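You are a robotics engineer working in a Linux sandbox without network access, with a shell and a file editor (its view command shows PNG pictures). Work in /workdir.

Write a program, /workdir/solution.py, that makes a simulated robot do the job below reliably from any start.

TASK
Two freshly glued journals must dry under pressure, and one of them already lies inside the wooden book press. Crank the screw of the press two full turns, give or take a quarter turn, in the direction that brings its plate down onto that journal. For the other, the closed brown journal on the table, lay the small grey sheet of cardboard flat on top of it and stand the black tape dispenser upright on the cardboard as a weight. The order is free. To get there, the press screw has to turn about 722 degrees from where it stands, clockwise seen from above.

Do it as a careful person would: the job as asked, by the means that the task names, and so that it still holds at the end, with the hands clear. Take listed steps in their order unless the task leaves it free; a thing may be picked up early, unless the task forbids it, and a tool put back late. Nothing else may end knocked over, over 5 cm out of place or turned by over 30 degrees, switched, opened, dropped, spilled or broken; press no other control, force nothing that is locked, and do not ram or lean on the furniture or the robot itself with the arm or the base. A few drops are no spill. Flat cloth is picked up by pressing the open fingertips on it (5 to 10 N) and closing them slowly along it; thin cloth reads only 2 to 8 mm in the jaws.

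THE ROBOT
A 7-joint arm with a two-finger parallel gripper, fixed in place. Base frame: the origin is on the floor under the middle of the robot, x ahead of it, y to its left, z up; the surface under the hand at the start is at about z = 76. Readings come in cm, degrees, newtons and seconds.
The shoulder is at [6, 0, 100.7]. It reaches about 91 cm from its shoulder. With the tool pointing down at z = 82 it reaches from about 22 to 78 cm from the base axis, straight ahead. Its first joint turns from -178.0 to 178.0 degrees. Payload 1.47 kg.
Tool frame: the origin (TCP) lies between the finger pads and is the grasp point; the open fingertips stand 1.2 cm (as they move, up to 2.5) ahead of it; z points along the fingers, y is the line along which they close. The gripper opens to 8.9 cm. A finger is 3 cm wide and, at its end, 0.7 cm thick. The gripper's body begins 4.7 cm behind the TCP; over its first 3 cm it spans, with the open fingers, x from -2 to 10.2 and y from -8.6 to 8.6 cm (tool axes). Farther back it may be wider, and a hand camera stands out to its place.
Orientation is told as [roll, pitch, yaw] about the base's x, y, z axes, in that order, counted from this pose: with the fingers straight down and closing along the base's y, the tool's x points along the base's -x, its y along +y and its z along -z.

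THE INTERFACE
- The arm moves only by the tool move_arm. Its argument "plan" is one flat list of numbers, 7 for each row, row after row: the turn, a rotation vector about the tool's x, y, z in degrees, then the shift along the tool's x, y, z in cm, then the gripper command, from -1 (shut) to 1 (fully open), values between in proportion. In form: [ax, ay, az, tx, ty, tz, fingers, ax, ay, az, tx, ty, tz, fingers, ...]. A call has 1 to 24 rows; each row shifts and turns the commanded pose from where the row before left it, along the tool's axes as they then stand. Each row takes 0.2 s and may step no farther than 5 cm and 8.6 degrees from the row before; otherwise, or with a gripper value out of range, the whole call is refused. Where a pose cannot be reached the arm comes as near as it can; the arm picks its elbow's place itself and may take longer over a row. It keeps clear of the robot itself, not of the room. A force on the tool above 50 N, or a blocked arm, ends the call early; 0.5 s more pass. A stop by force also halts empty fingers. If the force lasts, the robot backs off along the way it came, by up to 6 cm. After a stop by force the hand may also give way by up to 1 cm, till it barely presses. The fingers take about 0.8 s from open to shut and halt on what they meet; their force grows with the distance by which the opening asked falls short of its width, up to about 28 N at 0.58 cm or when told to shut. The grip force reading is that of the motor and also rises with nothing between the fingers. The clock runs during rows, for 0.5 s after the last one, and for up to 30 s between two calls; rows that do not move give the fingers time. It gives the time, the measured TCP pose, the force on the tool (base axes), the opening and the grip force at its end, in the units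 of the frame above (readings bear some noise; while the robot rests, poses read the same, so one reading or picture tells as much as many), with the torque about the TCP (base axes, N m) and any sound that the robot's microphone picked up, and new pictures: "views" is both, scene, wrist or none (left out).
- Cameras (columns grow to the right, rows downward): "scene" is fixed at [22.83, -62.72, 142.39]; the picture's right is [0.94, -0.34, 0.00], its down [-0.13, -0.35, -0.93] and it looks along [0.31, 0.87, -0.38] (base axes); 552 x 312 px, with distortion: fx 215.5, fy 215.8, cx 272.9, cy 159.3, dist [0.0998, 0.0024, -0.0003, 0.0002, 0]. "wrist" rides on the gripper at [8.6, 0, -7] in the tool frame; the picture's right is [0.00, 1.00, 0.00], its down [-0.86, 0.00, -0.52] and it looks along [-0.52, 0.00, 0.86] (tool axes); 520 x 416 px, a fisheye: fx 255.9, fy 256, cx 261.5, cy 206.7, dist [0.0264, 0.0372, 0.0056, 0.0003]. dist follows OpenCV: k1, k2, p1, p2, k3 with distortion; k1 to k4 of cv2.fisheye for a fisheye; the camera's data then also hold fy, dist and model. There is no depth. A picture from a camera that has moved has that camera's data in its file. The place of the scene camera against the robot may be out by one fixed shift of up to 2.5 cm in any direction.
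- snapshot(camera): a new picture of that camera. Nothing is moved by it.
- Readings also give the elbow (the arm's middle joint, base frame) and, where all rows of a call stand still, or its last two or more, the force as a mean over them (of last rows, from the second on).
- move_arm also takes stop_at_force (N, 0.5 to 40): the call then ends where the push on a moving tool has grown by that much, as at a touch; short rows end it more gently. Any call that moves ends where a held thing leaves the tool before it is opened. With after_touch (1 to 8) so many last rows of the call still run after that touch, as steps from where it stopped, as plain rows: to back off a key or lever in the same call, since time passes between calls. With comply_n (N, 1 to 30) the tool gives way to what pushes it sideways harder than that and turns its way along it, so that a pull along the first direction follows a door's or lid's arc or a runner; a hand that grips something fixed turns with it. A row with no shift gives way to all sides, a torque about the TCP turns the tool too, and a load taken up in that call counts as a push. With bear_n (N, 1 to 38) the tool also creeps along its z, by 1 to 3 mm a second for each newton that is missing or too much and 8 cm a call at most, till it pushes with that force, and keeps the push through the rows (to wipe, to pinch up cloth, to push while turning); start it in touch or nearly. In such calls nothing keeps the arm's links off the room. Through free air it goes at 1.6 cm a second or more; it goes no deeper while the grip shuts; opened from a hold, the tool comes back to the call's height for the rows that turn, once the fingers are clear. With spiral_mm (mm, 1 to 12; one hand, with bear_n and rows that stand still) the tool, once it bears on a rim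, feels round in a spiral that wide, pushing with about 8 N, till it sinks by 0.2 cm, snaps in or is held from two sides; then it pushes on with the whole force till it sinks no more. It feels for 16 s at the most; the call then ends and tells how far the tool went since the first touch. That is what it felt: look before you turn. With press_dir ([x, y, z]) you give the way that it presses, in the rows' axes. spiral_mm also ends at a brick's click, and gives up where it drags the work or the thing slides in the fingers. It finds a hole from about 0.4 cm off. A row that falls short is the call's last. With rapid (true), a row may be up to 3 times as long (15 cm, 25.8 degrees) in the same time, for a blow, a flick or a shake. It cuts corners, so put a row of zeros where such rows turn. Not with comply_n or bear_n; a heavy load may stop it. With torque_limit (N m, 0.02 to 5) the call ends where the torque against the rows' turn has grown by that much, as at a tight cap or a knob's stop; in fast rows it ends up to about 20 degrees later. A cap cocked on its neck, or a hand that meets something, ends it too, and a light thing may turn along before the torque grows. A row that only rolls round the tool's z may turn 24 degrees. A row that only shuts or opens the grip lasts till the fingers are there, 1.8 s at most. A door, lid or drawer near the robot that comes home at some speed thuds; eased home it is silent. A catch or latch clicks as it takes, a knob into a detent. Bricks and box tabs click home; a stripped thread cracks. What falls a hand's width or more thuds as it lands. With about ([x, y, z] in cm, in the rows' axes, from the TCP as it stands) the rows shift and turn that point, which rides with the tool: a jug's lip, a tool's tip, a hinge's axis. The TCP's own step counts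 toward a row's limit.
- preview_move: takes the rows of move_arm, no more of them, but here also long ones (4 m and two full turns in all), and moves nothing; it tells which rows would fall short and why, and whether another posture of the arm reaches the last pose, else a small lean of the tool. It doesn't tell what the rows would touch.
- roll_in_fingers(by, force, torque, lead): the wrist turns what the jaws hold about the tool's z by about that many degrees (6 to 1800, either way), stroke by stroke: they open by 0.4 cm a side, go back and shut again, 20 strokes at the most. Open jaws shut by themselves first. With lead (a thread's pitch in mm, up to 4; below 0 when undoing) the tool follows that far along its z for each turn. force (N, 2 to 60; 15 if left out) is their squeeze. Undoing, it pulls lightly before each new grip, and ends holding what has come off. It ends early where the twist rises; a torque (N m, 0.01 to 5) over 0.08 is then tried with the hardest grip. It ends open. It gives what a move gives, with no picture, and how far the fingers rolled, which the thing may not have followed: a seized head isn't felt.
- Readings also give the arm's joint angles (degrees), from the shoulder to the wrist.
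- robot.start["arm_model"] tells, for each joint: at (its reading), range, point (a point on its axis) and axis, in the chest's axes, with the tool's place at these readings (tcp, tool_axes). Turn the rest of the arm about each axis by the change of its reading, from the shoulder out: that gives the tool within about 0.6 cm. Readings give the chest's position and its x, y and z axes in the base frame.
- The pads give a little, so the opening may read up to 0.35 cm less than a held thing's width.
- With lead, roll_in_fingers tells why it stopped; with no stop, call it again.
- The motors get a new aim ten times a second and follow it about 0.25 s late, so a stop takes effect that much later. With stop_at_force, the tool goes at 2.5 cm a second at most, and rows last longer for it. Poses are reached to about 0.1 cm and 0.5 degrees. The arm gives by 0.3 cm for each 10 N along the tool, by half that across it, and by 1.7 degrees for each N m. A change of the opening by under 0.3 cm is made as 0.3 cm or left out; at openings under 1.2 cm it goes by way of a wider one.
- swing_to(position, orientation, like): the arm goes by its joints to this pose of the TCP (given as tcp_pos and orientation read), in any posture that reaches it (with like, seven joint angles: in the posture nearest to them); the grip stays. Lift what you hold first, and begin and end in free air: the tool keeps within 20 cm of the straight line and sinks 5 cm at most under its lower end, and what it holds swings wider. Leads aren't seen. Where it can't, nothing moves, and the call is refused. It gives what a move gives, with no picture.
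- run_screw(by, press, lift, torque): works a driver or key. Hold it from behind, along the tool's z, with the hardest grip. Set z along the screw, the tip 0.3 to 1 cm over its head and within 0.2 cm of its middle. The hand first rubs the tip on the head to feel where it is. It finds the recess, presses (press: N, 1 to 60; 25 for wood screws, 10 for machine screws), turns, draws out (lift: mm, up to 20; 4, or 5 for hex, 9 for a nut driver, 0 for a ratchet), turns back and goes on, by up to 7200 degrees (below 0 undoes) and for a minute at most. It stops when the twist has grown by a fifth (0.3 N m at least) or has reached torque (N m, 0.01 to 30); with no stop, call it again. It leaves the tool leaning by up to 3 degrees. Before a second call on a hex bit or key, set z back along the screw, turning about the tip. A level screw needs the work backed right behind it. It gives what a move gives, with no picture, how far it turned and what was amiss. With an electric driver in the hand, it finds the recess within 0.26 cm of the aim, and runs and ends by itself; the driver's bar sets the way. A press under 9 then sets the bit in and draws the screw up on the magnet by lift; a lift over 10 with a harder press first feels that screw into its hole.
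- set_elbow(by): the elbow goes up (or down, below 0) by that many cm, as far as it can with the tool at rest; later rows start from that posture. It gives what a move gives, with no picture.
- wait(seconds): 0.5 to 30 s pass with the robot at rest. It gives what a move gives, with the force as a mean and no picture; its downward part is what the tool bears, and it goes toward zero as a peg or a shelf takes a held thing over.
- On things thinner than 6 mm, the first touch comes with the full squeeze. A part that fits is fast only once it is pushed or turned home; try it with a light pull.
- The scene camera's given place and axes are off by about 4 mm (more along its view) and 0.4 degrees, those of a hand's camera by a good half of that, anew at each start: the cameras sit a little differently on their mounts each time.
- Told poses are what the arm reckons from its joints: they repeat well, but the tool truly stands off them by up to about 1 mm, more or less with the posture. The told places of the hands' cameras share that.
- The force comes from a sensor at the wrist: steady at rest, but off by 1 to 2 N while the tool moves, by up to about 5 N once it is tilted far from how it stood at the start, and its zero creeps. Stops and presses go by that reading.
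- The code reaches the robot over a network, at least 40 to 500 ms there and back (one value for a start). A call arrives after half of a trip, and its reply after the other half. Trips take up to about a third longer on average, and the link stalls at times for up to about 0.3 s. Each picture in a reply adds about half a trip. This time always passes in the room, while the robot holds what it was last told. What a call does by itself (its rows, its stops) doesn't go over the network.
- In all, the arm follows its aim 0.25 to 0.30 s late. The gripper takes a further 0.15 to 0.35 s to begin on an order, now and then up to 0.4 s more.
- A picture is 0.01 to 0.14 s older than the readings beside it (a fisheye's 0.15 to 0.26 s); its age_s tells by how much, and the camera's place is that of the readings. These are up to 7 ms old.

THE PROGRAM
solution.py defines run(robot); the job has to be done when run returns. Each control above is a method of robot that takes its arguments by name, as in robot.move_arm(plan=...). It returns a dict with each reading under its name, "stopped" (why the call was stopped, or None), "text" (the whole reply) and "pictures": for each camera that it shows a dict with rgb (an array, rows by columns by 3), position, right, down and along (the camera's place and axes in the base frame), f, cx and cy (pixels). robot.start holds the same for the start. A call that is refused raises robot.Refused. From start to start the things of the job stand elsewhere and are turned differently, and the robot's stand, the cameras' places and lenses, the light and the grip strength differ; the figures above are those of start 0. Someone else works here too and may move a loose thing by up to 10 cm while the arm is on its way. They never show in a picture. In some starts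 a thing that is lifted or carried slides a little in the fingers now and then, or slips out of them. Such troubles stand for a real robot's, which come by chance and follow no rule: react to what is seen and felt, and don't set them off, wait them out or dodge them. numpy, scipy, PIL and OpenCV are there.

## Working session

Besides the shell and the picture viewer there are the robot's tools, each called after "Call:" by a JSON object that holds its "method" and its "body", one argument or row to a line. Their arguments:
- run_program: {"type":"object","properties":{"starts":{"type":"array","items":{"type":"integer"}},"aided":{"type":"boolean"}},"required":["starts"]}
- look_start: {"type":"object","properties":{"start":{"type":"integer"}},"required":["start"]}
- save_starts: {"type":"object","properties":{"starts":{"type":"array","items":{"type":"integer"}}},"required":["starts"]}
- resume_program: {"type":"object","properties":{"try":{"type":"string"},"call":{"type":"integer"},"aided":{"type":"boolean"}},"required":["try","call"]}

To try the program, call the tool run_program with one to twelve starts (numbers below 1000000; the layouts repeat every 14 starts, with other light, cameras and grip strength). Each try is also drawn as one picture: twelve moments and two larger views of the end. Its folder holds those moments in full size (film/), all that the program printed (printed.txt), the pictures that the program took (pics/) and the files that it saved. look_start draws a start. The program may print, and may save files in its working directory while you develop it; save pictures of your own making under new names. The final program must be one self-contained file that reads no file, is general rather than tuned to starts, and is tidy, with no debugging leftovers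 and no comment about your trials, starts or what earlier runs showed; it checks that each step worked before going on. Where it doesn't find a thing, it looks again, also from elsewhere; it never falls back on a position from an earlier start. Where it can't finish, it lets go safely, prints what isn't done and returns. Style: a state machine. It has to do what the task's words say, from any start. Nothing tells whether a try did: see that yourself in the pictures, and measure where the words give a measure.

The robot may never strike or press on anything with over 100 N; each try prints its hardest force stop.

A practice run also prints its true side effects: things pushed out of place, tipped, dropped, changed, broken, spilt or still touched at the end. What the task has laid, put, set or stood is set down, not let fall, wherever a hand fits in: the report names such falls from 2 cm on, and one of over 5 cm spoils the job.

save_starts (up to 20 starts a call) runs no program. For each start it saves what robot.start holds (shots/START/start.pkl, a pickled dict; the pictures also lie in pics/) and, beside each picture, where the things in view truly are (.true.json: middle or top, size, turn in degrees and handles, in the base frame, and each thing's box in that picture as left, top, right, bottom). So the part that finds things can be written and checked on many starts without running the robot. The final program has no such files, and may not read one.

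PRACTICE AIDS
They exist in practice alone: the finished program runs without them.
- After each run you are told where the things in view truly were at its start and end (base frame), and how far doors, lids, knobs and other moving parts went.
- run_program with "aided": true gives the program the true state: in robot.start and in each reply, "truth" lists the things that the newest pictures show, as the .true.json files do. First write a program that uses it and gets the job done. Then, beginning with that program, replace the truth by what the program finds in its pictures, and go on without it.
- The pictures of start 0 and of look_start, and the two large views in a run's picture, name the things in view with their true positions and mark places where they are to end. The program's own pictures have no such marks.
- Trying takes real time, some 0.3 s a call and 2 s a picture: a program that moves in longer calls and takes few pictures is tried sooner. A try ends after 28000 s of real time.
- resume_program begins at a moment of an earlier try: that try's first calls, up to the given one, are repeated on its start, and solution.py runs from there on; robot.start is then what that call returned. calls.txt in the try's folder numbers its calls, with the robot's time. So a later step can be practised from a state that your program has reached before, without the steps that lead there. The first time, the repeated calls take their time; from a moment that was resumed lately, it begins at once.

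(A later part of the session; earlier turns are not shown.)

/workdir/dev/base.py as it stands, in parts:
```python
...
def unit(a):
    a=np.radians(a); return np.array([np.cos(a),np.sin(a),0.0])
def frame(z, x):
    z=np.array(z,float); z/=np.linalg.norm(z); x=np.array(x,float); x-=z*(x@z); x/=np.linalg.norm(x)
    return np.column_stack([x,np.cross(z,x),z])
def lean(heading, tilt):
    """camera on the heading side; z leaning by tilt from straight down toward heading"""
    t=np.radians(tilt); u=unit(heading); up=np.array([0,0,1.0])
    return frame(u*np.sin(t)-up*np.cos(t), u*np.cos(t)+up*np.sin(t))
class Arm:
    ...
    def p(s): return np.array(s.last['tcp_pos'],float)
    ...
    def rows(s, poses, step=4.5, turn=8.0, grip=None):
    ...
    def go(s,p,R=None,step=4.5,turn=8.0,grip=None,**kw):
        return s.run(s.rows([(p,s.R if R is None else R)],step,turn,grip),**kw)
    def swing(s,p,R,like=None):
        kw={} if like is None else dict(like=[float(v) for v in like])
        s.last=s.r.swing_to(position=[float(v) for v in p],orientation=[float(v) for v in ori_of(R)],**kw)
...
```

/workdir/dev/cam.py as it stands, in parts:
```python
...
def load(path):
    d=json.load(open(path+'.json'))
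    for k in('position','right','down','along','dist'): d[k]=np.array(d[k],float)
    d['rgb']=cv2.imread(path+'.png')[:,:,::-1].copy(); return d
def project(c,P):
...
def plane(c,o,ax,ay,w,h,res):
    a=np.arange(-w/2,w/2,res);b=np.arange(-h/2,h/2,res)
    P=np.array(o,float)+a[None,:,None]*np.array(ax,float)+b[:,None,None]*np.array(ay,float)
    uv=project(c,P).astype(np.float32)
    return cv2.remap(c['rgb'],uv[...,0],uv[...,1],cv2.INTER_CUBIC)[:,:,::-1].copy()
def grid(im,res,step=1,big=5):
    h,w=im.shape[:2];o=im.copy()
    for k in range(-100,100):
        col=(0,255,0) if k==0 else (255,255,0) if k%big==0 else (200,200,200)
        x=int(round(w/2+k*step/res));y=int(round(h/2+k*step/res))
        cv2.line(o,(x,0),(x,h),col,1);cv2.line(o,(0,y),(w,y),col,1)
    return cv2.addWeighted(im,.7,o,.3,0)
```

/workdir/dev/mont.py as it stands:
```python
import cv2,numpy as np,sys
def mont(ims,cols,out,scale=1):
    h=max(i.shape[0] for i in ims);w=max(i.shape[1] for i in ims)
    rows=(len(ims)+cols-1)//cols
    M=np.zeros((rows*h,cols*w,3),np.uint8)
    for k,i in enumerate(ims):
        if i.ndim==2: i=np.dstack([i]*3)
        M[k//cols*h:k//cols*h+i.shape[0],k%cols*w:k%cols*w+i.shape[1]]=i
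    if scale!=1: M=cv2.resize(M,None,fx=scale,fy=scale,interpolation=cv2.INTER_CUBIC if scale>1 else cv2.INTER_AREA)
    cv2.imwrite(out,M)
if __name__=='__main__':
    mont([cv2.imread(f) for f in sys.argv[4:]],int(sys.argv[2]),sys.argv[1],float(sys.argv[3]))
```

View /workdir/pics/m.png

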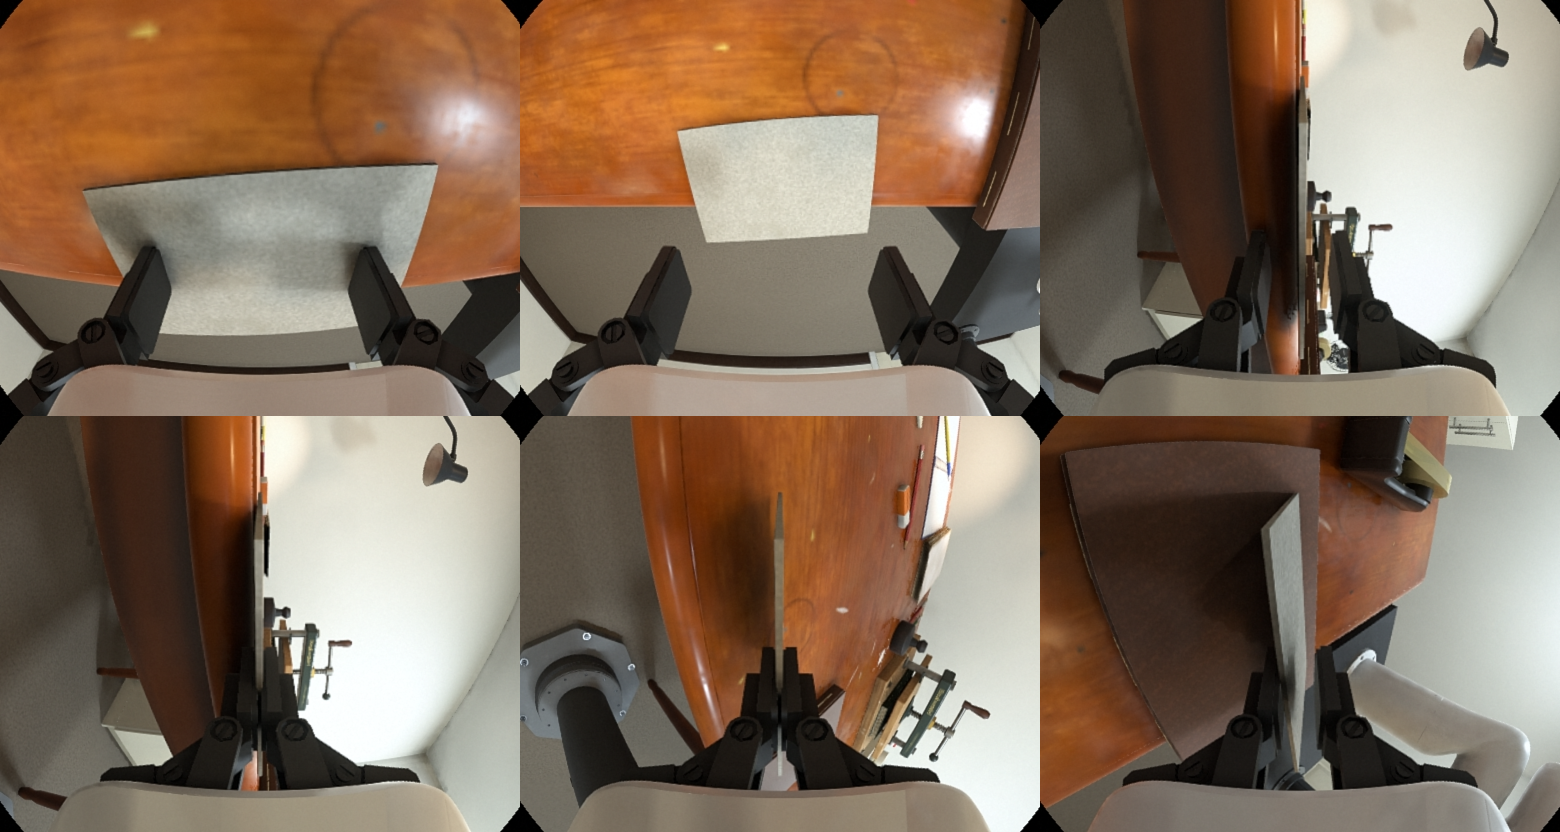

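```bash
cd /workdir; cp solution.py dev/exp_board.py
cat dev/base.py > solution.py; cat >> solution.py <<'E'
def T(r,n): 
    for t in r['truth']:
        if t['name']==n: return t
def side(heading,pitch,s=1):
    u=unit(heading); t=np.radians(pitch)
    return frame(u*np.cos(t)-np.array([0,0,np.sin(t)]), s*unit(heading+90))
def G(w): return w/8.9*2-1
def run(robot):
    a=Arm(robot)
    def B(tag,n='grey board'):
        l=a.last; b=T(l,n); print(tag,l['tcp_pos'],l['contact_force'],l['ft_torque'],l['opening'],l['gripper_force'],'|',b and (b['centre'],b['yaw'],b['tilt'],b['foot_top_z']))
    R=side(-89,45); u=unit(-89); foot=np.array([29.3,23.3,78.3])+5.25*u; up=np.array([0,0,1.])
    n=R[:,1]*np.sign(R[2,1])
    def tcp(al,d):
        E=foot-10.5*np.cos(np.radians(al))*u+10.5*np.sin(np.radians(al))*up
        return E+(d-2.3)*R[:,2]+1.5*n
    a.grip=G(3)
    a.run(a.rows([(tcp(al,2.2),R) for al in (40,40,38,34,30,26,22,18,15,13)]),views='wrist'); B('low')
    for k in range(4):
        a.go(a.p-0.7*u,R,step=.25,views='wrist'); B('back')
    a.go(a.p-2*u+12*up,R)
    a.swing([40,3.4,100],lean(74,0),like=[3,-26,2,136,1,70,-69]); 
    a.go([39.9,3.4,88],lean(74,0),grip=1,views='wrist'); B('above','tape dispenser')
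    a.go([39.9,3.4,79.0],step=1,views='wrist'); B('down','tape dispenser')
    a.go(a.p,grip=-1,views='wrist'); B('shut','tape dispenser')
    a.go(a.p+[0,0,1],step=.3,views='wrist'); B('lift','tape dispenser')
    a.go(a.p+[0,0,2.5],step=.6,views='both'); B('lift','tape dispenser')
    a.go([29.3,23.3,82.5],lean(0,0),step=1.5,turn=5,views='both'); B('carry','tape dispenser')
    a.go([29.3,23.3,80.5],step=.15,stop_at_force=8,views='both'); B('set','tape dispenser')
    a.go(a.p,grip=1,views='wrist'); B('open','tape dispenser')
    a.go(a.p+14*up,views='both'); B('up','tape dispenser')
E
```

```text
(no output)
```

Call:
{"method": "resume_program", "body": {
  "try": "004_start0",
  "call": 18,
  "aided": true
}}

```text
start 0: the program ran to its end; ended at 74 s after 16 calls; force stops 0; side effects: none; picture: runs/005_start0/film.png
truly, at the start (base frame, cm): press screw middle [74.9, 0.8, 98.9], turned to 1278.0 degrees (shut 0.0, open 2925.0); grey board middle [50.4, 28.7, 76.1], turned -87.0 degrees; sewn journal middle [29.3, 23.3, 76.9], turned -89.0 degrees; tape dispenser middle [39.9, 3.4, 79.6], turned -106.0 degrees; brown journal front board middle [29.3, 23.2, 78.1], turned to -0.0 degrees (shut 0.0, open 175.0)
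truly, at the end (base frame, cm): press screw middle [74.9, 0.8, 98.9], turned to 1278.0 degrees (shut 0.0, open 2925.0); grey board middle [29.4, 22.7, 78.3], turned 93.0 degrees; sewn journal middle [29.3, 23.3, 76.9], turned -89.0 degrees; tape dispenser middle [29.2, 23.3, 82.0], turned -180.0 degrees; brown journal front board middle [29.3, 23.2, 78.1], turned to -0.0 degrees (shut 0.0, open 175.0); iron weight middle [67.8, 26.2, 79.9], turned -90.0 degrees; eraser middle [53.0, 56.0, 76.6], turned -65.0 degrees
truly, parts that move: press screw turns from 0 (shut) to 2925 (open) degrees: 1278 at the start, 1278 to 1278 on the way, 1278 at the end; brown journal front board turns from 0 (shut) to 175 (open) degrees: -0 at the start, -0 to -0 on the way, -0 at the end; press platen slides from 0 (shut) to 65 (open) mm: 28.4 at the start, 28.4 to 28.4 on the way, 28.4 at the end; third signature turns from 0 (shut) to 175 (open) degrees: -0 at the start, -0 to -0 on the way, -0 at the end; cover spine turns from 90 (shut) to 0 (open) degrees: -0 at the start, -0 to -0 on the way, -0 at the end; green journal front board turns from 0 (shut) to 175 (open) degrees: -0 at the start, -0 to -0 on the way, -0 at the end
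low [29.2, 27.29, 81.83] [0.1, -0.5, 0.5] [0.14, 0.01, 0.01] 3.0 0.2 | ([29.4, 22.6, 79.4], 93.0, 11, [78.2, 80.5])
back [29.22, 27.98, 81.82] [0.0, -0.8, 0.2] [0.13, 0.03, 0.01] 3.0 0.5 | ([29.4, 22.7, 79.1], 93.0, 8, [78.2, 79.9])
back [29.15, 28.7, 81.78] [0.3, -0.9, -0.1] [0.1, 0.04, -0.02] 3.0 0.0 | ([29.4, 22.7, 78.3], 93.0, 0, [78.2, 78.5])
back [29.17, 29.4, 81.79] [-0.2, -0.5, 0.6] [0.13, -0.02, 0.05] 3.0 0.0 | ([29.4, 22.7, 78.3], 93.0, 0, [78.2, 78.5])
back [29.18, 30.08, 81.8] [0.1, -0.7, 0.1] [0.09, 0.02, 0.0] 3.0 0.0 | ([29.4, 22.7, 78.3], 93.0, 0, [78.2, 78.5])
above [39.82, 3.39, 87.99] [0.0, -0.2, -0.1] [0.02, 0.02, 0.02] 8.84 0.1 | ([39.9, 3.4, 79.6], -106.0, 0, [76.0, 83.2])
down [39.94, 3.43, 78.96] [0.4, -0.1, 0.2] [0.02, 0.05, 0.01] 8.84 0.1 | ([39.9, 3.4, 79.6], -106.0, 0, [76.0, 83.2])
shut [39.9, 3.47, 78.96] [-1.2, 0.7, 0.6] [0.42, -0.04, 0.13] 5.8 27.8 | ([39.9, 3.4, 79.6], -106.0, 0, [76.0, 83.2])
lift [39.96, 3.44, 80.01] [0.3, 0.0, -5.9] [0.0, 0.06, 0.01] 5.8 28.0 | ([39.9, 3.4, 80.6], -106.0, 0, [77.0, 84.2])
lift [39.99, 3.38, 82.49] [0.2, -0.1, -6.0] [0.0, 0.02, 0.01] 5.8 27.1 | ([39.9, 3.3, 83.1], -106.0, 0, [79.5, 86.7])
carry [29.18, 23.32, 82.5] [0.5, -0.1, -6.0] [0.0, 0.1, 0.0] 5.8 27.4 | ([29.1, 23.3, 83.1], -180.0, 0, [79.5, 86.8])
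STOP stopped in row 11: the force on the tool changed by as much as was asked; the commanded pose now lies on the row's line, as far along as the tool got
set [29.31, 23.3, 81.45] [-0.8, -0.3, -4.6] [0.0, -0.09, -0.01] 5.8 27.7 | ([29.2, 23.3, 82.1], -180.0, 0, [78.4, 85.7])
open [29.32, 23.35, 81.44] [0.1, -0.1, 0.5] [0.02, 0.02, 0.01] 8.88 0.0 | ([29.2, 23.3, 82.0], -180.0, 0, [78.4, 85.6])
up [29.34, 23.37, 95.47] [0.5, -0.1, 0.4] [0.01, 0.09, 0.01] 8.88 0.0 | ([29.2, 23.3, 82.0], -180.0, 0, [78.4, 85.6])
```

Call:
{"method": "save_starts", "body": {
  "starts": [14,15,16,17,18,19,20,21,22,23,24,25,26,27,28,29,30,31,32,33]
}}

```text
shots/14: start.pkl, pics/000_scene.true.json, pics/000_wrist.true.json
shots/15: start.pkl, pics/000_scene.true.json, pics/000_wrist.true.json
shots/16: start.pkl, pics/000_scene.true.json, pics/000_wrist.true.json
shots/17: start.pkl, pics/000_scene.true.json, pics/000_wrist.true.json
shots/18: start.pkl, pics/000_scene.true.json, pics/000_wrist.true.json
shots/19: start.pkl, pics/000_scene.true.json, pics/000_wrist.true.json
shots/20: start.pkl, pics/000_scene.true.json, pics/000_wrist.true.json
shots/21: start.pkl, pics/000_scene.true.json, pics/000_wrist.true.json
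shots/22: start.pkl, pics/000_scene.true.json, pics/000_wrist.true.json
shots/23: start.pkl, pics/000_scene.true.json, pics/000_wrist.true.json
shots/24: start.pkl, pics/000_scene.true.json, pics/000_wrist.true.json
shots/25: start.pkl, pics/000_scene.true.json, pics/000_wrist.true.json
shots/26: start.pkl, pics/000_scene.true.json, pics/000_wrist.true.json
shots/27: start.pkl, pics/000_scene.true.json, pics/000_wrist.true.json
shots/28: start.pkl, pics/000_scene.true.json, pics/000_wrist.true.json
shots/29: start.pkl, pics/000_scene.true.json, pics/000_wrist.true.json
shots/30: start.pkl, pics/000_scene.true.json, pics/000_wrist.true.json
shots/31: start.pkl, pics/000_scene.true.json, pics/000_wrist.true.json
shots/32: start.pkl, pics/000_scene.true.json, pics/000_wrist.true.json
shots/33: start.pkl, pics/000_scene.true.json, pics/000_wrist.true.json
```

Call:
{"method": "save_starts", "body": {
  "starts": [34,35,36,37,38,39,40,41,42,43,44,45,46,47,48,49,50,51,52,53]
}}

```text
shots/34: start.pkl, pics/000_scene.true.json, pics/000_wrist.true.json
shots/35: start.pkl, pics/000_scene.true.json, pics/000_wrist.true.json
shots/36: start.pkl, pics/000_scene.true.json, pics/000_wrist.true.json
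shots/37: start.pkl, pics/000_scene.true.json, pics/000_wrist.true.json
shots/38: start.pkl, pics/000_scene.true.json, pics/000_wrist.true.json
shots/39: start.pkl, pics/000_scene.true.json, pics/000_wrist.true.json
shots/40: start.pkl, pics/000_scene.true.json, pics/000_wrist.true.json
shots/41: start.pkl, pics/000_scene.true.json, pics/000_wrist.true.json
shots/42: start.pkl, pics/000_scene.true.json, pics/000_wrist.true.json
shots/43: start.pkl, pics/000_scene.true.json, pics/000_wrist.true.json
shots/44: start.pkl, pics/000_scene.true.json, pics/000_wrist.true.json
shots/45: start.pkl, pics/000_scene.true.json, pics/000_wrist.true.json
shots/46: start.pkl, pics/000_scene.true.json, pics/000_wrist.true.json
shots/47: start.pkl, pics/000_scene.true.json, pics/000_wrist.true.json
shots/48: start.pkl, pics/000_scene.true.json, pics/000_wrist.true.json
shots/49: start.pkl, pics/000_scene.true.json, pics/000_wrist.true.json
shots/50: start.pkl, pics/000_scene.true.json, pics/000_wrist.true.json
shots/51: start.pkl, pics/000_scene.true.json, pics/000_wrist.true.json
shots/52: start.pkl, pics/000_scene.true.json, pics/000_wrist.true.json
shots/53: start.pkl, pics/000_scene.true.json, pics/000_wrist.true.json
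```

```bash
cd /workdir; cp solution.py dev/exp_lay.py
cat > dev/stats.py <<'E'
import sys; sys.path.insert(0,'dev')
from cam import *; import pickle,os
from base import unit
out={}
lay=set()
for s in sorted(int(x) for x in os.listdir('shots')):
    d=pickle.load(open(f'shots/{s}/start.pkl','rb')); c=d['pictures']['wrist']
    th={}
    for k in ('scene','wrist'):
        for t in json.load(open(f'shots/{s}/pics/000_{k}.true.json'))['things']: th[t['name']]=t
    if len(th)<4: print(s,'missing',list(th)); continue
    lay.add((s%14,tuple(th['grey board']['centre']),tuple(th['press screw']['handles'][0]),c['f'],c['cx']))
    def col(P):
        uv=np.round(project(c,np.array(P))).astype(int); ok=(uv[:,0]>=0)&(uv[:,0]<520)&(uv[:,1]>=0)&(uv[:,1]<416); uv=uv[ok]
        return np.median(c['rgb'][uv[:,1],uv[:,0]],0) if len(uv) else np.full(3,np.nan)
    g=lambda p,r,z:[[p[0]+a,p[1]+b,z] for a in np.linspace(-r,r,9) for b in np.linspace(-r,r,9)]
    pv=th['press screw']['pivot']; D=th['tape dispenser']; u=unit(D['yaw']); v=unit(D['yaw']+90); dc=np.array(D['centre'])
    C=dict(table=col(g([pv[0]-35,pv[1]+52],8,76)),board=col(g(th['grey board']['centre'],3,76.2)),journal=col(g(th['sewn journal']['centre'],5,78.2)),floor=col(g([pv[0]-60,45],2,76)),
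      tape=col([dc+a*u+[0,0,2.9] for a in np.linspace(-4,3,15)]),body=col([dc+a*u+b*v for a in np.linspace(-6,6,15) for b in(-2.2,2.2)]))
    for k,x in C.items():
        L=np.log(x+8.); Lt=np.log(C['table']+8.)
        out.setdefault(k,[]).append([*x,L[0]-L[1],L[1]-L[2],L[1]-Lt[0],L[0]-L[1]-Lt[0]+Lt[1],L[1]-L[2]-Lt[1]+Lt[2]])
np.set_printoptions(precision=2,suppress=True,linewidth=150)
print(len(lay)); print('R G B  a b  G/tableR  a-at b-bt')
for k,v in out.items():
    print(k); print(np.nanpercentile(np.array(v),[0,50,100],axis=0))
E
python3 dev/stats.py
```

```text
14
R G B  a b  G/tableR  a-at b-bt
table
[[ 76.    34.    10.     0.6    0.58  -0.77   0.     0.  ]
 [123.    57.5   23.     0.68   0.76  -0.68   0.     0.  ]
 [163.    80.    36.     0.77   0.89  -0.6    0.     0.  ]]
board
[[ 84.    75.    65.    -0.01   0.03  -0.08  -0.63  -0.73]
 [151.   134.   120.     0.07   0.11   0.1   -0.6   -0.65]
 [192.   183.   170.     0.18   0.24   0.3   -0.56  -0.52]]
journal
[[ 48.    29.    21.     0.29   0.12  -0.82  -0.36  -0.65]
 [ 98.    66.    53.     0.35   0.2   -0.58  -0.32  -0.55]
 [124.    82.    66.     0.45   0.29  -0.31  -0.27  -0.46]]
floor
[[ 29.    21.    14.     0.09   0.1   -1.69  -0.55  -0.67]
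 [ 79.5   66.    53.     0.16   0.19  -0.57  -0.52  -0.57]
 [109.    95.    81.     0.25   0.28  -0.4   -0.47  -0.48]]
tape
[[ 99.    86.    52.     0.     0.    -0.06  -0.65  -0.7 ]
 [166.5  150.5  101.     0.09   0.38   0.22  -0.57  -0.39]
 [255.   254.   253.     0.21   0.48   0.58  -0.53  -0.28]]
body
[[ 29.    27.5   27.    -0.06  -0.04  -0.96  -0.68  -0.83]
 [ 67.5   60.25  52.75   0.06   0.07  -0.65  -0.62  -0.7 ]
 [153.5  145.   129.     0.23   0.26   0.19  -0.44  -0.49]]
```

```bash
cd /workdir; cat > dev/t.py <<'E'
import sys; sys.path.insert(0,'dev')
from cam import *; from mont import mont
p='runs/002_start0/pics/'
cs=[load(p+f'00{k}_wrist') for k in (3,4,5,6)]
def sweep(cs,x,y,zs,w):
    best=[]
    for z in zs:
        I=[plane(c,[x,y,z],[0,-1,0],[-1,0,0],w,w,.1).astype(float).ravel() for c in cs]
        best.append((np.corrcoef(I).mean(),z))
    return max(best)
print('bolt',sweep(cs[:3],74.5,14.4,np.arange(90,100,.1),3.5))
print('hub',sweep(cs[:3],74.5,-.5,np.arange(97,104,.1),3.5))
print('ball',sweep(cs[:3],71.4,-10,np.arange(97,104,.1),3.))
print('basebolt',sweep(cs[:3],64,13.5,np.arange(76,86,.1),3.))
print('platen',sweep(cs[:3],67,-.5,np.arange(78,90,.1),4.))
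g=lambda i:(255*(i/255.)**.7).astype(np.uint8)
ims=[grid(g(plane(c,[74.5,-.5,95.4],[0,-1,0],[-1,0,0],40,16,.04)),.04) for c in cs[1:3]]
mont(ims,1,'pics/m.png')
E
python3 dev/t.py; python3 dev/mont.py pics/m2.png 3 1 runs/005_start0/pics/{008,009,010,013,015,016}_wrist.png
```

```text
bolt (np.float64(0.9413532075444486), np.float64(94.29999999999976))
hub (np.float64(0.7101553909449263), np.float64(100.5999999999998))
ball (np.float64(0.6518587934955656), np.float64(99.99999999999983))
basebolt (np.float64(0.9419965223252168), np.float64(76.0))
platen (np.float64(0.9892517652193793), np.float64(84.89999999999961))[ WARN:0@0.006] global loadsave.cpp:275 findDecoder imread_('runs/005_start0/pics/008_wrist.png'): can't open/read file: check file path/integrity
[ WARN:0@0.006] global loadsave.cpp:275 findDecoder imread_('runs/005_start0/pics/009_wrist.png'): can't open/read file: check file path/integrity
[ WARN:0@0.006] global loadsave.cpp:275 findDecoder imread_('runs/005_start0/pics/010_wrist.png'): can't open/read file: check file path/integrity
[ WARN:0@0.006] global loadsave.cpp:275 findDecoder imread_('runs/005_start0/pics/013_wrist.png'): can't open/read file: check file path/integrity
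[ WARN:0@0.006] global loadsave.cpp:275 findDecoder imread_('runs/005_start0/pics/015_wrist.png'): can't open/read file: check file path/integrity
[ WARN:0@0.006] global loadsave.cpp:275 findDecoder imread_('runs/005_start0/pics/016_wrist.png'): can't open/read file: check file path/integrity
Traceback (most recent call last):
  File "/workdir/dev/mont.py", line 12, in <module>
    mont([cv2.imread(f) for f in sys.argv[4:]],int(sys.argv[2]),sys.argv[1],float(sys.argv[3]))
    ~~~~^^^^^^^^^^^^^^^^^^^^^^^^^^^^^^^^^^^^^^^^^^^^^^^^^^^^^^^^^^^^^^^^^^^^^^^^^^^^^^^^^^^^^^^
  File "/workdir/dev/mont.py", line 3, in mont
    h=max(i.shape[0] for i in ims);w=max(i.shape[1] for i in ims)
  File "/workdir/dev/mont.py", line 3, in <genexpr>
    h=max(i.shape[0] for i in ims);w=max(i.shape[1] for i in ims)
          ^^^^^^^
AttributeError: 'NoneType' object has no attribute 'shape'
```

View /workdir/pics/m.png

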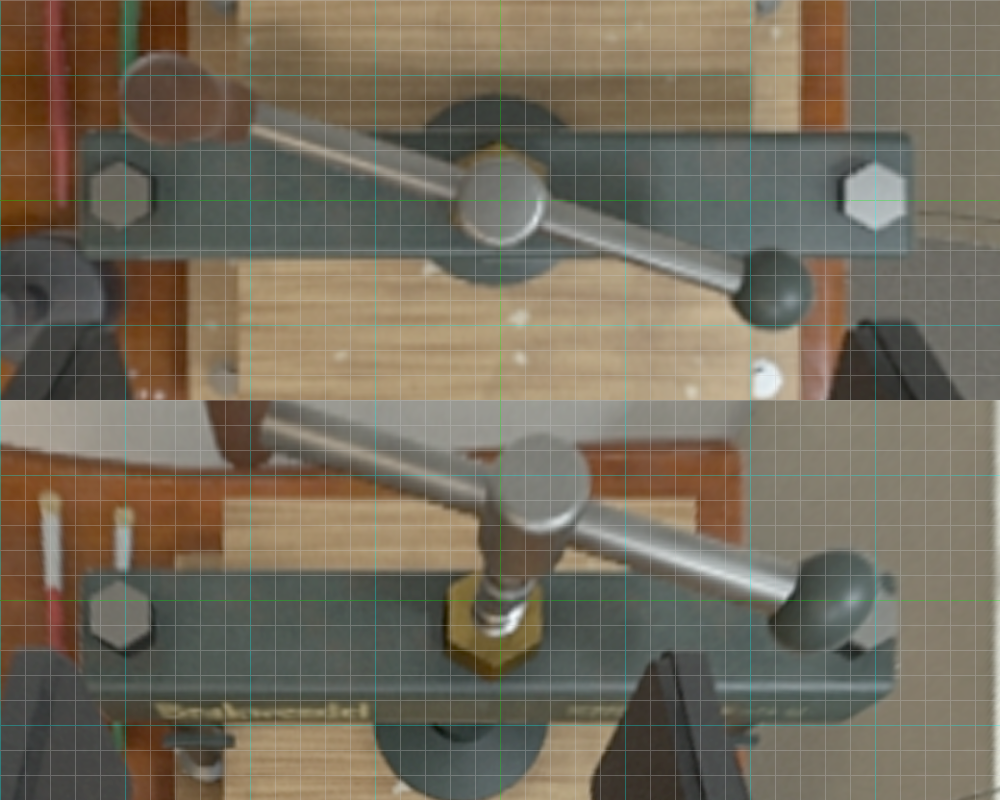

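View /workdir/pics/m2.png

```text
The path /workdir/pics/m2.png does not exist. Please provide a valid path.
```

```bash
cd /workdir; cat dev/base.py > solution.py; cat >> solution.py <<'E'
def T(r,n): 
    for t in r['truth']:
        if t['name']==n: return t
def run(robot):
    a=Arm(robot); D={}; K={t['name']:t for t in robot.start['truth']}
    def keep(n):
        K.update({t['name']:t for t in a.last['truth']}); D[n]=dict(a.last,known=dict(K))
    def over(p,z,h,t):
        R=lean(h,t); a.go(np.array([p[0],p[1],z])-R@[8.6,0,-7],R,views='wrist')
    az=lambda p:np.degrees(np.arctan2(p[1],p[0]-6))
    a.swing([42,12,120],lean(0,5),like=[18,-10,0,90,0,100,18])
    a.go(a.p,views='both'); keep('survey')
    a.go([60,0,122],lean(0,30),views='wrist'); keep('press')
    pv=K['press screw']['pivot']
    over(pv,126,0,35); keep('top')
    a.go([55,10,118],lean(0,15))
    p=K['grey board']['centre']; over(p,106,az(p),15); keep('board')
    b=K['grey board']; h=(b['yaw']-az(p)+90)%180-90+az(p)
    a.go(np.array(b['centre'])+[0,0,6],lean(h,0),views='wrist'); keep('hover')
    over([pv[0]-50,45],106,0,15); keep('edge')
    p=K['sewn journal']['centre']; over(p,110,az(p),15); keep('journal')
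    p=K['tape dispenser']['centre']; over(p,108,az(p),15); keep('disp')
    b=K['tape dispenser']; h=(b['yaw']-az(p)+90)%180-90+az(p)
    a.go(np.array(b['centre'])+[0,0,8],lean(h,0),views='wrist'); keep('dhover')
    pickle.dump(D,open('data.pkl','wb'))
E
```

```text
(no output)
```

Call:
{"method": "run_program", "body": {
  "starts": [2,3,6,7,8,11,13,23],
  "aided": true
}}

```text
start 2: the program ran to its end; ended at 27 s after 11 calls; force stops 0; side effects: none; picture: runs/008_start2/film.png
truly, at the start (base frame, cm): press screw middle [74.9, 0.8, 98.9], turned to 1278.0 degrees (shut 0.0, open 2925.0); grey board middle [51.7, 28.6, 76.1], turned -138.0 degrees; sewn journal middle [43.0, 9.0, 76.9], turned -90.0 degrees; tape dispenser middle [30.1, -7.9, 79.6], turned -149.0 degrees; brown journal front board middle [43.0, 8.9, 78.1], turned to -0.0 degrees (shut 0.0, open 175.0)
truly, at the end (base frame, cm): press screw middle [74.9, 0.8, 98.9], turned to 1278.0 degrees (shut 0.0, open 2925.0); grey board middle [51.7, 28.6, 76.1], turned -138.0 degrees; sewn journal middle [43.0, 9.0, 76.9], turned -90.0 degrees; tape dispenser middle [30.1, -7.9, 79.6], turned -149.0 degrees; brown journal front board middle [43.0, 8.9, 78.1], turned to -0.0 degrees (shut 0.0, open 175.0)
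truly, parts that move: press screw turns from 0 (shut) to 2925 (open) degrees: 1278 at the start, 1278 to 1278 on the way, 1278 at the end; brown journal front board turns from 0 (shut) to 175 (open) degrees: -0 at the start, -0 to -0 on the way, -0 at the end; press platen slides from 0 (shut) to 65 (open) mm: 28.4 at the start, 28.4 to 28.4 on the way, 28.4 at the end; fifth signature turns from 0 (shut) to 175 (open) degrees: -0 at the start, -0 to -0 on the way, -0 at the end; fourth signature turns from 0 (shut) to 175 (open) degrees: -0 at the start, -0 to -0 on the way, -0 at the end; second signature turns from 0 (shut) to 175 (open) degrees: -0 at the start, -0 to -0 on the way, -0 at the end

start 3: the program ran to its end; ended at 27 s after 11 calls; force stops 0; side effects: none; picture: runs/008_start3/film.png
truly, at the start (base frame, cm): press screw middle [74.9, -4.2, 98.9], turned to 1278.0 degrees (shut 0.0, open 2925.0); grey board middle [50.3, 28.8, 76.1], turned 78.0 degrees; sewn journal middle [45.6, 7.9, 76.9], turned -173.0 degrees; tape dispenser middle [30.6, -13.2, 79.6], turned 70.0 degrees
truly, at the end (base frame, cm): press screw middle [74.9, -4.2, 98.9], turned to 1278.0 degrees (shut 0.0, open 2925.0); grey board middle [50.3, 28.8, 76.1], turned 78.0 degrees; sewn journal middle [45.6, 7.9, 76.9], turned -173.0 degrees; tape dispenser middle [30.6, -13.2, 79.6], turned 70.0 degrees; brown journal front board middle [45.6, 7.9, 78.1], turned to -0.0 degrees (shut 0.0, open 175.0); press platen middle [74.5, -5.5, 83.8], slid to 2.84 (shut 0.0, open 6.5)
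truly, parts that move: press screw turns from 0 (shut) to 2925 (open) degrees: 1278 at the start, 1278 to 1278 on the way, 1278 at the end; brown journal front board turns from 0 (shut) to 175 (open) degrees: -0 at the start, -0 to -0 on the way, -0 at the end; press platen slides from 0 (shut) to 65 (open) mm: 28.4 at the start, 28.4 to 28.4 on the way, 28.4 at the end; fifth signature turns from 0 (shut) to 175 (open) degrees: -0 at the start, -0 to -0 on the way, -0 at the end; fourth signature turns from 0 (shut) to 175 (open) degrees: -0 at the start, -0 to -0 on the way, -0 at the end; third signature turns from 0 (shut) to 175 (open) degrees: -0 at the start, -0 to -0 on the way, -0 at the end; second signature turns from 0 (shut) to 175 (open) degrees: -0 at the start, -0 to -0 on the way, -0 at the end

start 6: the program ran to its end; ended at 31 s after 11 calls; force stops 0; side effects: none; picture: runs/008_start6/film.png
truly, at the start (base frame, cm): press screw middle [74.9, 0.8, 98.9], turned to 1278.0 degrees (shut 0.0, open 2925.0); grey board middle [50.5, 28.8, 76.1], turned 71.0 degrees; sewn journal middle [24.9, 8.7, 76.9], turned 177.0 degrees; tape dispenser middle [42.7, -0.3, 79.6], turned -108.0 degrees
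truly, at the end (base frame, cm): press screw middle [74.9, 0.8, 98.9], turned to 1278.0 degrees (shut 0.0, open 2925.0); sewn journal middle [24.9, 8.7, 76.9], turned 177.0 degrees; tape dispenser middle [42.7, -0.3, 79.6], turned -108.0 degrees; brown journal front board middle [24.8, 8.7, 78.1], turned to -0.0 degrees (shut 0.0, open 175.0); press platen middle [74.5, -0.5, 83.8], slid to 2.84 (shut 0.0, open 6.5); green journal front board middle [74.5, -0.6, 81.1], turned to -0.0 degrees (shut 0.0, open 175.0); sewn journal middle [74.5, -0.5, 79.9], turned -90.0 degrees; iron weight middle [67.8, 26.2, 79.9], turned -90.0 degrees
truly, parts that move: press screw turns from 0 (shut) to 2925 (open) degrees: 1278 at the start, 1278 to 1278 on the way, 1278 at the end; press platen slides from 0 (shut) to 65 (open) mm: 28.4 at the start, 28.4 to 28.4 on the way, 28.4 at the end; brown journal front board turns from 0 (shut) to 175 (open) degrees: -0 at the start, -0 to -0 on the way, -0 at the end; fourth signature turns from 0 (shut) to 175 (open) degrees: -0 at the start, -0 to -0 on the way, -0 at the end; third signature turns from 0 (shut) to 175 (open) degrees: -0 at the start, -0 to -0 on the way, -0 at the end; second signature turns from 0 (shut) to 175 (open) degrees: -0 at the start, -0 to -0 on the way, -0 at the end; green journal front board turns from 0 (shut) to 175 (open) degrees: -0 at the start, -0 to -0 on the way, -0 at the end

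start 7: the program ran to its end; ended at 27 s after 11 calls; force stops 0; side effects: none; picture: runs/008_start7/film.png
truly, at the start (base frame, cm): press screw middle [74.9, -4.2, 98.9], turned to 1278.0 degrees (shut 0.0, open 2925.0); grey board middle [53.8, 33.1, 76.1], turned -93.0 degrees; sewn journal middle [29.9, 8.5, 76.9], turned -6.0 degrees; tape dispenser middle [31.2, -11.0, 79.6], turned -12.0 degrees
truly, at the end (base frame, cm): press screw middle [74.9, -4.2, 98.9], turned to 1278.0 degrees (shut 0.0, open 2925.0); grey board middle [53.8, 33.1, 76.1], turned -93.0 degrees; sewn journal middle [29.9, 8.5, 76.9], turned -6.0 degrees; tape dispenser middle [31.2, -11.0, 79.6], turned -12.0 degrees; brown journal front board middle [30.0, 8.5, 78.1], turned to -0.0 degrees (shut 0.0, open 175.0); press platen middle [74.5, -5.5, 83.8], slid to 2.84 (shut 0.0, open 6.5); sewn journal middle [74.5, -5.5, 79.9], turned -90.0 degrees
truly, parts that move: press screw turns from 0 (shut) to 2925 (open) degrees: 1278 at the start, 1278 to 1278 on the way, 1278 at the end; brown journal front board turns from 0 (shut) to 175 (open) degrees: -0 at the start, -0 to -0 on the way, -0 at the end; press platen slides from 0 (shut) to 65 (open) mm: 28.4 at the start, 28.4 to 28.4 on the way, 28.4 at the end; fifth signature turns from 0 (shut) to 175 (open) degrees: -0 at the start, -0 to -0 on the way, -0 at the end; fourth signature turns from 0 (shut) to 175 (open) degrees: -0 at the start, -0 to -0 on the way, -0 at the end; third signature turns from 0 (shut) to 175 (open) degrees: -0 at the start, -0 to -0 on the way, -0 at the end; second signature turns from 0 (shut) to 175 (open) degrees: -0 at the start, -0 to -0 on the way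, -0 at the end

start 8: the program ran to its end; ended at 30 s after 11 calls; force stops 0; side effects: none; picture: runs/008_start8/film.png
truly, at the start (base frame, cm): press screw middle [74.9, 0.8, 98.9], turned to 1278.0 degrees (shut 0.0, open 2925.0); grey board middle [51.6, 37.5, 76.1], turned -70.0 degrees; sewn journal middle [35.2, 19.4, 76.9], turned 87.0 degrees; tape dispenser middle [38.1, -10.5, 79.6], turned -18.0 degrees
truly, at the end (base frame, cm): press screw middle [74.9, 0.8, 98.9], turned to 1278.0 degrees (shut 0.0, open 2925.0); grey board middle [59.0, 35.8, 76.1], turned -71.0 degrees; sewn journal middle [35.2, 19.4, 76.9], turned 87.0 degrees; tape dispenser middle [38.1, -10.5, 79.6], turned -18.0 degrees; brown journal front board middle [35.2, 19.5, 78.1], turned to -0.0 degrees (shut 0.0, open 175.0); press platen middle [74.5, -0.5, 83.8], slid to 2.84 (shut 0.0, open 6.5); sewn journal middle [74.5, -0.5, 79.9], turned -90.0 degrees
truly, parts that move: press screw turns from 0 (shut) to 2925 (open) degrees: 1278 at the start, 1278 to 1278 on the way, 1278 at the end; brown journal front board turns from 0 (shut) to 175 (open) degrees: -0 at the start, -0 to -0 on the way, -0 at the end; press platen slides from 0 (shut) to 65 (open) mm: 28.4 at the start, 28.4 to 28.4 on the way, 28.4 at the end; fifth signature turns from 0 (shut) to 175 (open) degrees: -0 at the start, -0 to -0 on the way, -0 at the end; fourth signature turns from 0 (shut) to 175 (open) degrees: -0 at the start, -0 to -0 on the way, -0 at the end; third signature turns from 0 (shut) to 175 (open) degrees: -0 at the start, -0 to -0 on the way, -0 at the end; second signature turns from 0 (shut) to 175 (open) degrees: -0 at the start, -0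 to -0 on the way, -0 at the end

start 11: the program ran to its end; ended at 30 s after 11 calls; force stops 0; side effects: none; picture: runs/008_start11/film.png
truly, at the start (base frame, cm): press screw middle [74.9, -4.2, 98.9], turned to 1278.0 degrees (shut 0.0, open 2925.0); grey board middle [52.4, 25.1, 76.1], turned -54.0 degrees; sewn journal middle [43.0, 4.0, 76.9], turned -90.0 degrees; tape dispenser middle [37.4, -9.3, 79.6], turned 3.0 degrees
truly, at the end (base frame, cm): press screw middle [74.9, -4.2, 98.9], turned to 1278.0 degrees (shut 0.0, open 2925.0); grey board middle [52.4, 25.1, 76.1], turned -54.0 degrees; sewn journal middle [43.0, 4.0, 76.9], turned -90.0 degrees; tape dispenser middle [37.4, -9.3, 79.6], turned 3.0 degrees; brown journal front board middle [43.0, 3.9, 78.1], turned to -0.0 degrees (shut 0.0, open 175.0); press platen middle [74.5, -5.5, 83.8], slid to 2.84 (shut 0.0, open 6.5); iron weight middle [67.8, 21.2, 79.9], turned -90.0 degrees
truly, parts that move: press screw turns from 0 (shut) to 2925 (open) degrees: 1278 at the start, 1278 to 1278 on the way, 1278 at the end; brown journal front board turns from 0 (shut) to 175 (open) degrees: -0 at the start, -0 to -0 on the way, -0 at the end; press platen slides from 0 (shut) to 65 (open) mm: 28.4 at the start, 28.4 to 28.4 on the way, 28.4 at the end; fifth signature turns from 0 (shut) to 175 (open) degrees: -0 at the start, -0 to -0 on the way, -0 at the end; third signature turns from 0 (shut) to 175 (open) degrees: -0 at the start, -0 to -0 on the way, -0 at the end; second signature turns from 0 (shut) to 175 (open) degrees: -0 at the start, -0 to -0 on the way, -0 at the end; fourth signature turns from 0 (shut) to 175 (open) degrees: -0 at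 the start, -0 to -0 on the way, -0 at the end

start 13: the program ran to its end; ended at 28 s after 11 calls; force stops 0; side effects: none; picture: runs/008_start13/film.png
truly, at the start (base frame, cm): press screw middle [74.9, -4.2, 98.9], turned to 1278.0 degrees (shut 0.0, open 2925.0); grey board middle [54.1, 28.8, 76.1], turned -170.0 degrees; sewn journal middle [34.8, 17.9, 76.9], turned 179.0 degrees; tape dispenser middle [26.8, -2.8, 79.6], turned 75.0 degrees
truly, at the end (base frame, cm): press screw middle [74.9, -4.2, 98.9], turned to 1278.0 degrees (shut 0.0, open 2925.0); grey board middle [54.1, 28.8, 76.1], turned -170.0 degrees; sewn journal middle [34.8, 17.9, 76.9], turned 179.0 degrees; tape dispenser middle [26.8, -2.8, 79.6], turned 75.0 degrees; brown journal front board middle [34.7, 17.9, 78.1], turned to -0.0 degrees (shut 0.0, open 175.0)
truly, parts that move: press screw turns from 0 (shut) to 2925 (open) degrees: 1278 at the start, 1278 to 1278 on the way, 1278 at the end; brown journal front board turns from 0 (shut) to 175 (open) degrees: -0 at the start, -0 to -0 on the way, -0 at the end; press platen slides from 0 (shut) to 65 (open) mm: 28.4 at the start, 28.4 to 28.4 on the way, 28.4 at the end; fifth signature turns from 0 (shut) to 175 (open) degrees: -0 at the start, -0 to -0 on the way, -0 at the end; third signature turns from 0 (shut) to 175 (open) degrees: -0 at the start, -0 to -0 on the way, -0 at the end; second signature turns from 0 (shut) to 175 (open) degrees: -0 at the start, -0 to -0 on the way, -0 at the end

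start 23: the program ran to its end; ended at 26 s after 11 calls; force stops 0; side effects: none; picture: runs/008_start23/film.png
truly, at the start (base frame, cm): press screw middle [79.9, -9.2, 98.9], turned to 1278.0 degrees (shut 0.0, open 2925.0); grey board middle [56.9, 20.1, 76.1], turned 6.0 degrees; sewn journal middle [48.0, -1.0, 76.9], turned -90.0 degrees; tape dispenser middle [36.0, -20.4, 79.6], turned 1.0 degrees
truly, at the end (base frame, cm): press screw middle [79.9, -9.2, 98.9], turned to 1278.0 degrees (shut 0.0, open 2925.0); grey board middle [62.1, 28.4, 76.1], turned 6.0 degrees; sewn journal middle [48.0, -1.0, 76.9], turned -90.0 degrees; tape dispenser middle [36.0, -20.4, 79.6], turned 1.0 degrees; brown journal front board middle [48.0, -1.1, 78.1], turned to -0.0 degrees (shut 0.0, open 175.0); press platen middle [79.5, -10.5, 83.8], slid to 2.84 (shut 0.0, open 6.5)
truly, parts that move: press screw turns from 0 (shut) to 2925 (open) degrees: 1278 at the start, 1278 to 1278 on the way, 1278 at the end; brown journal front board turns from 0 (shut) to 175 (open) degrees: -0 at the start, -0 to -0 on the way, -0 at the end; press platen slides from 0 (shut) to 65 (open) mm: 28.4 at the start, 28.4 to 28.4 on the way, 28.4 at the end; fifth signature turns from 0 (shut) to 175 (open) degrees: -0 at the start, -0 to -0 on the way, -0 at the end; fourth signature turns from 0 (shut) to 175 (open) degrees: -0 at the start, -0 to -0 on the way, -0 at the end; third signature turns from 0 (shut) to 175 (open) degrees: -0 at the start, -0 to -0 on the way, -0 at the end; second signature turns from 0 (shut) to 175 (open) degrees: -0 at the start, -0 to -0 on the way, -0 at the end
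```

```bash
cd /workdir
cat > dev/t.py <<'E'
import sys,pickle,glob; sys.path.insert(0,'dev')
from cam import *; from mont import mont
L=lambda s:pickle.load(open(f'runs/008_start{s}/data.pkl','rb'))
ims=[L(s)[n]['pictures']['wrist']['rgb'][:,:,::-1] for s,n in [(8,'survey'),(8,'hover'),(23,'top'),(11,'disp'),(11,'dhover'),(13,'dhover'),(6,'journal'),(7,'edge'),(3,'board')]]
mont(ims,3,'pics/m.png',.85)
E
python3 dev/t.py
```

```text
(no output)
```

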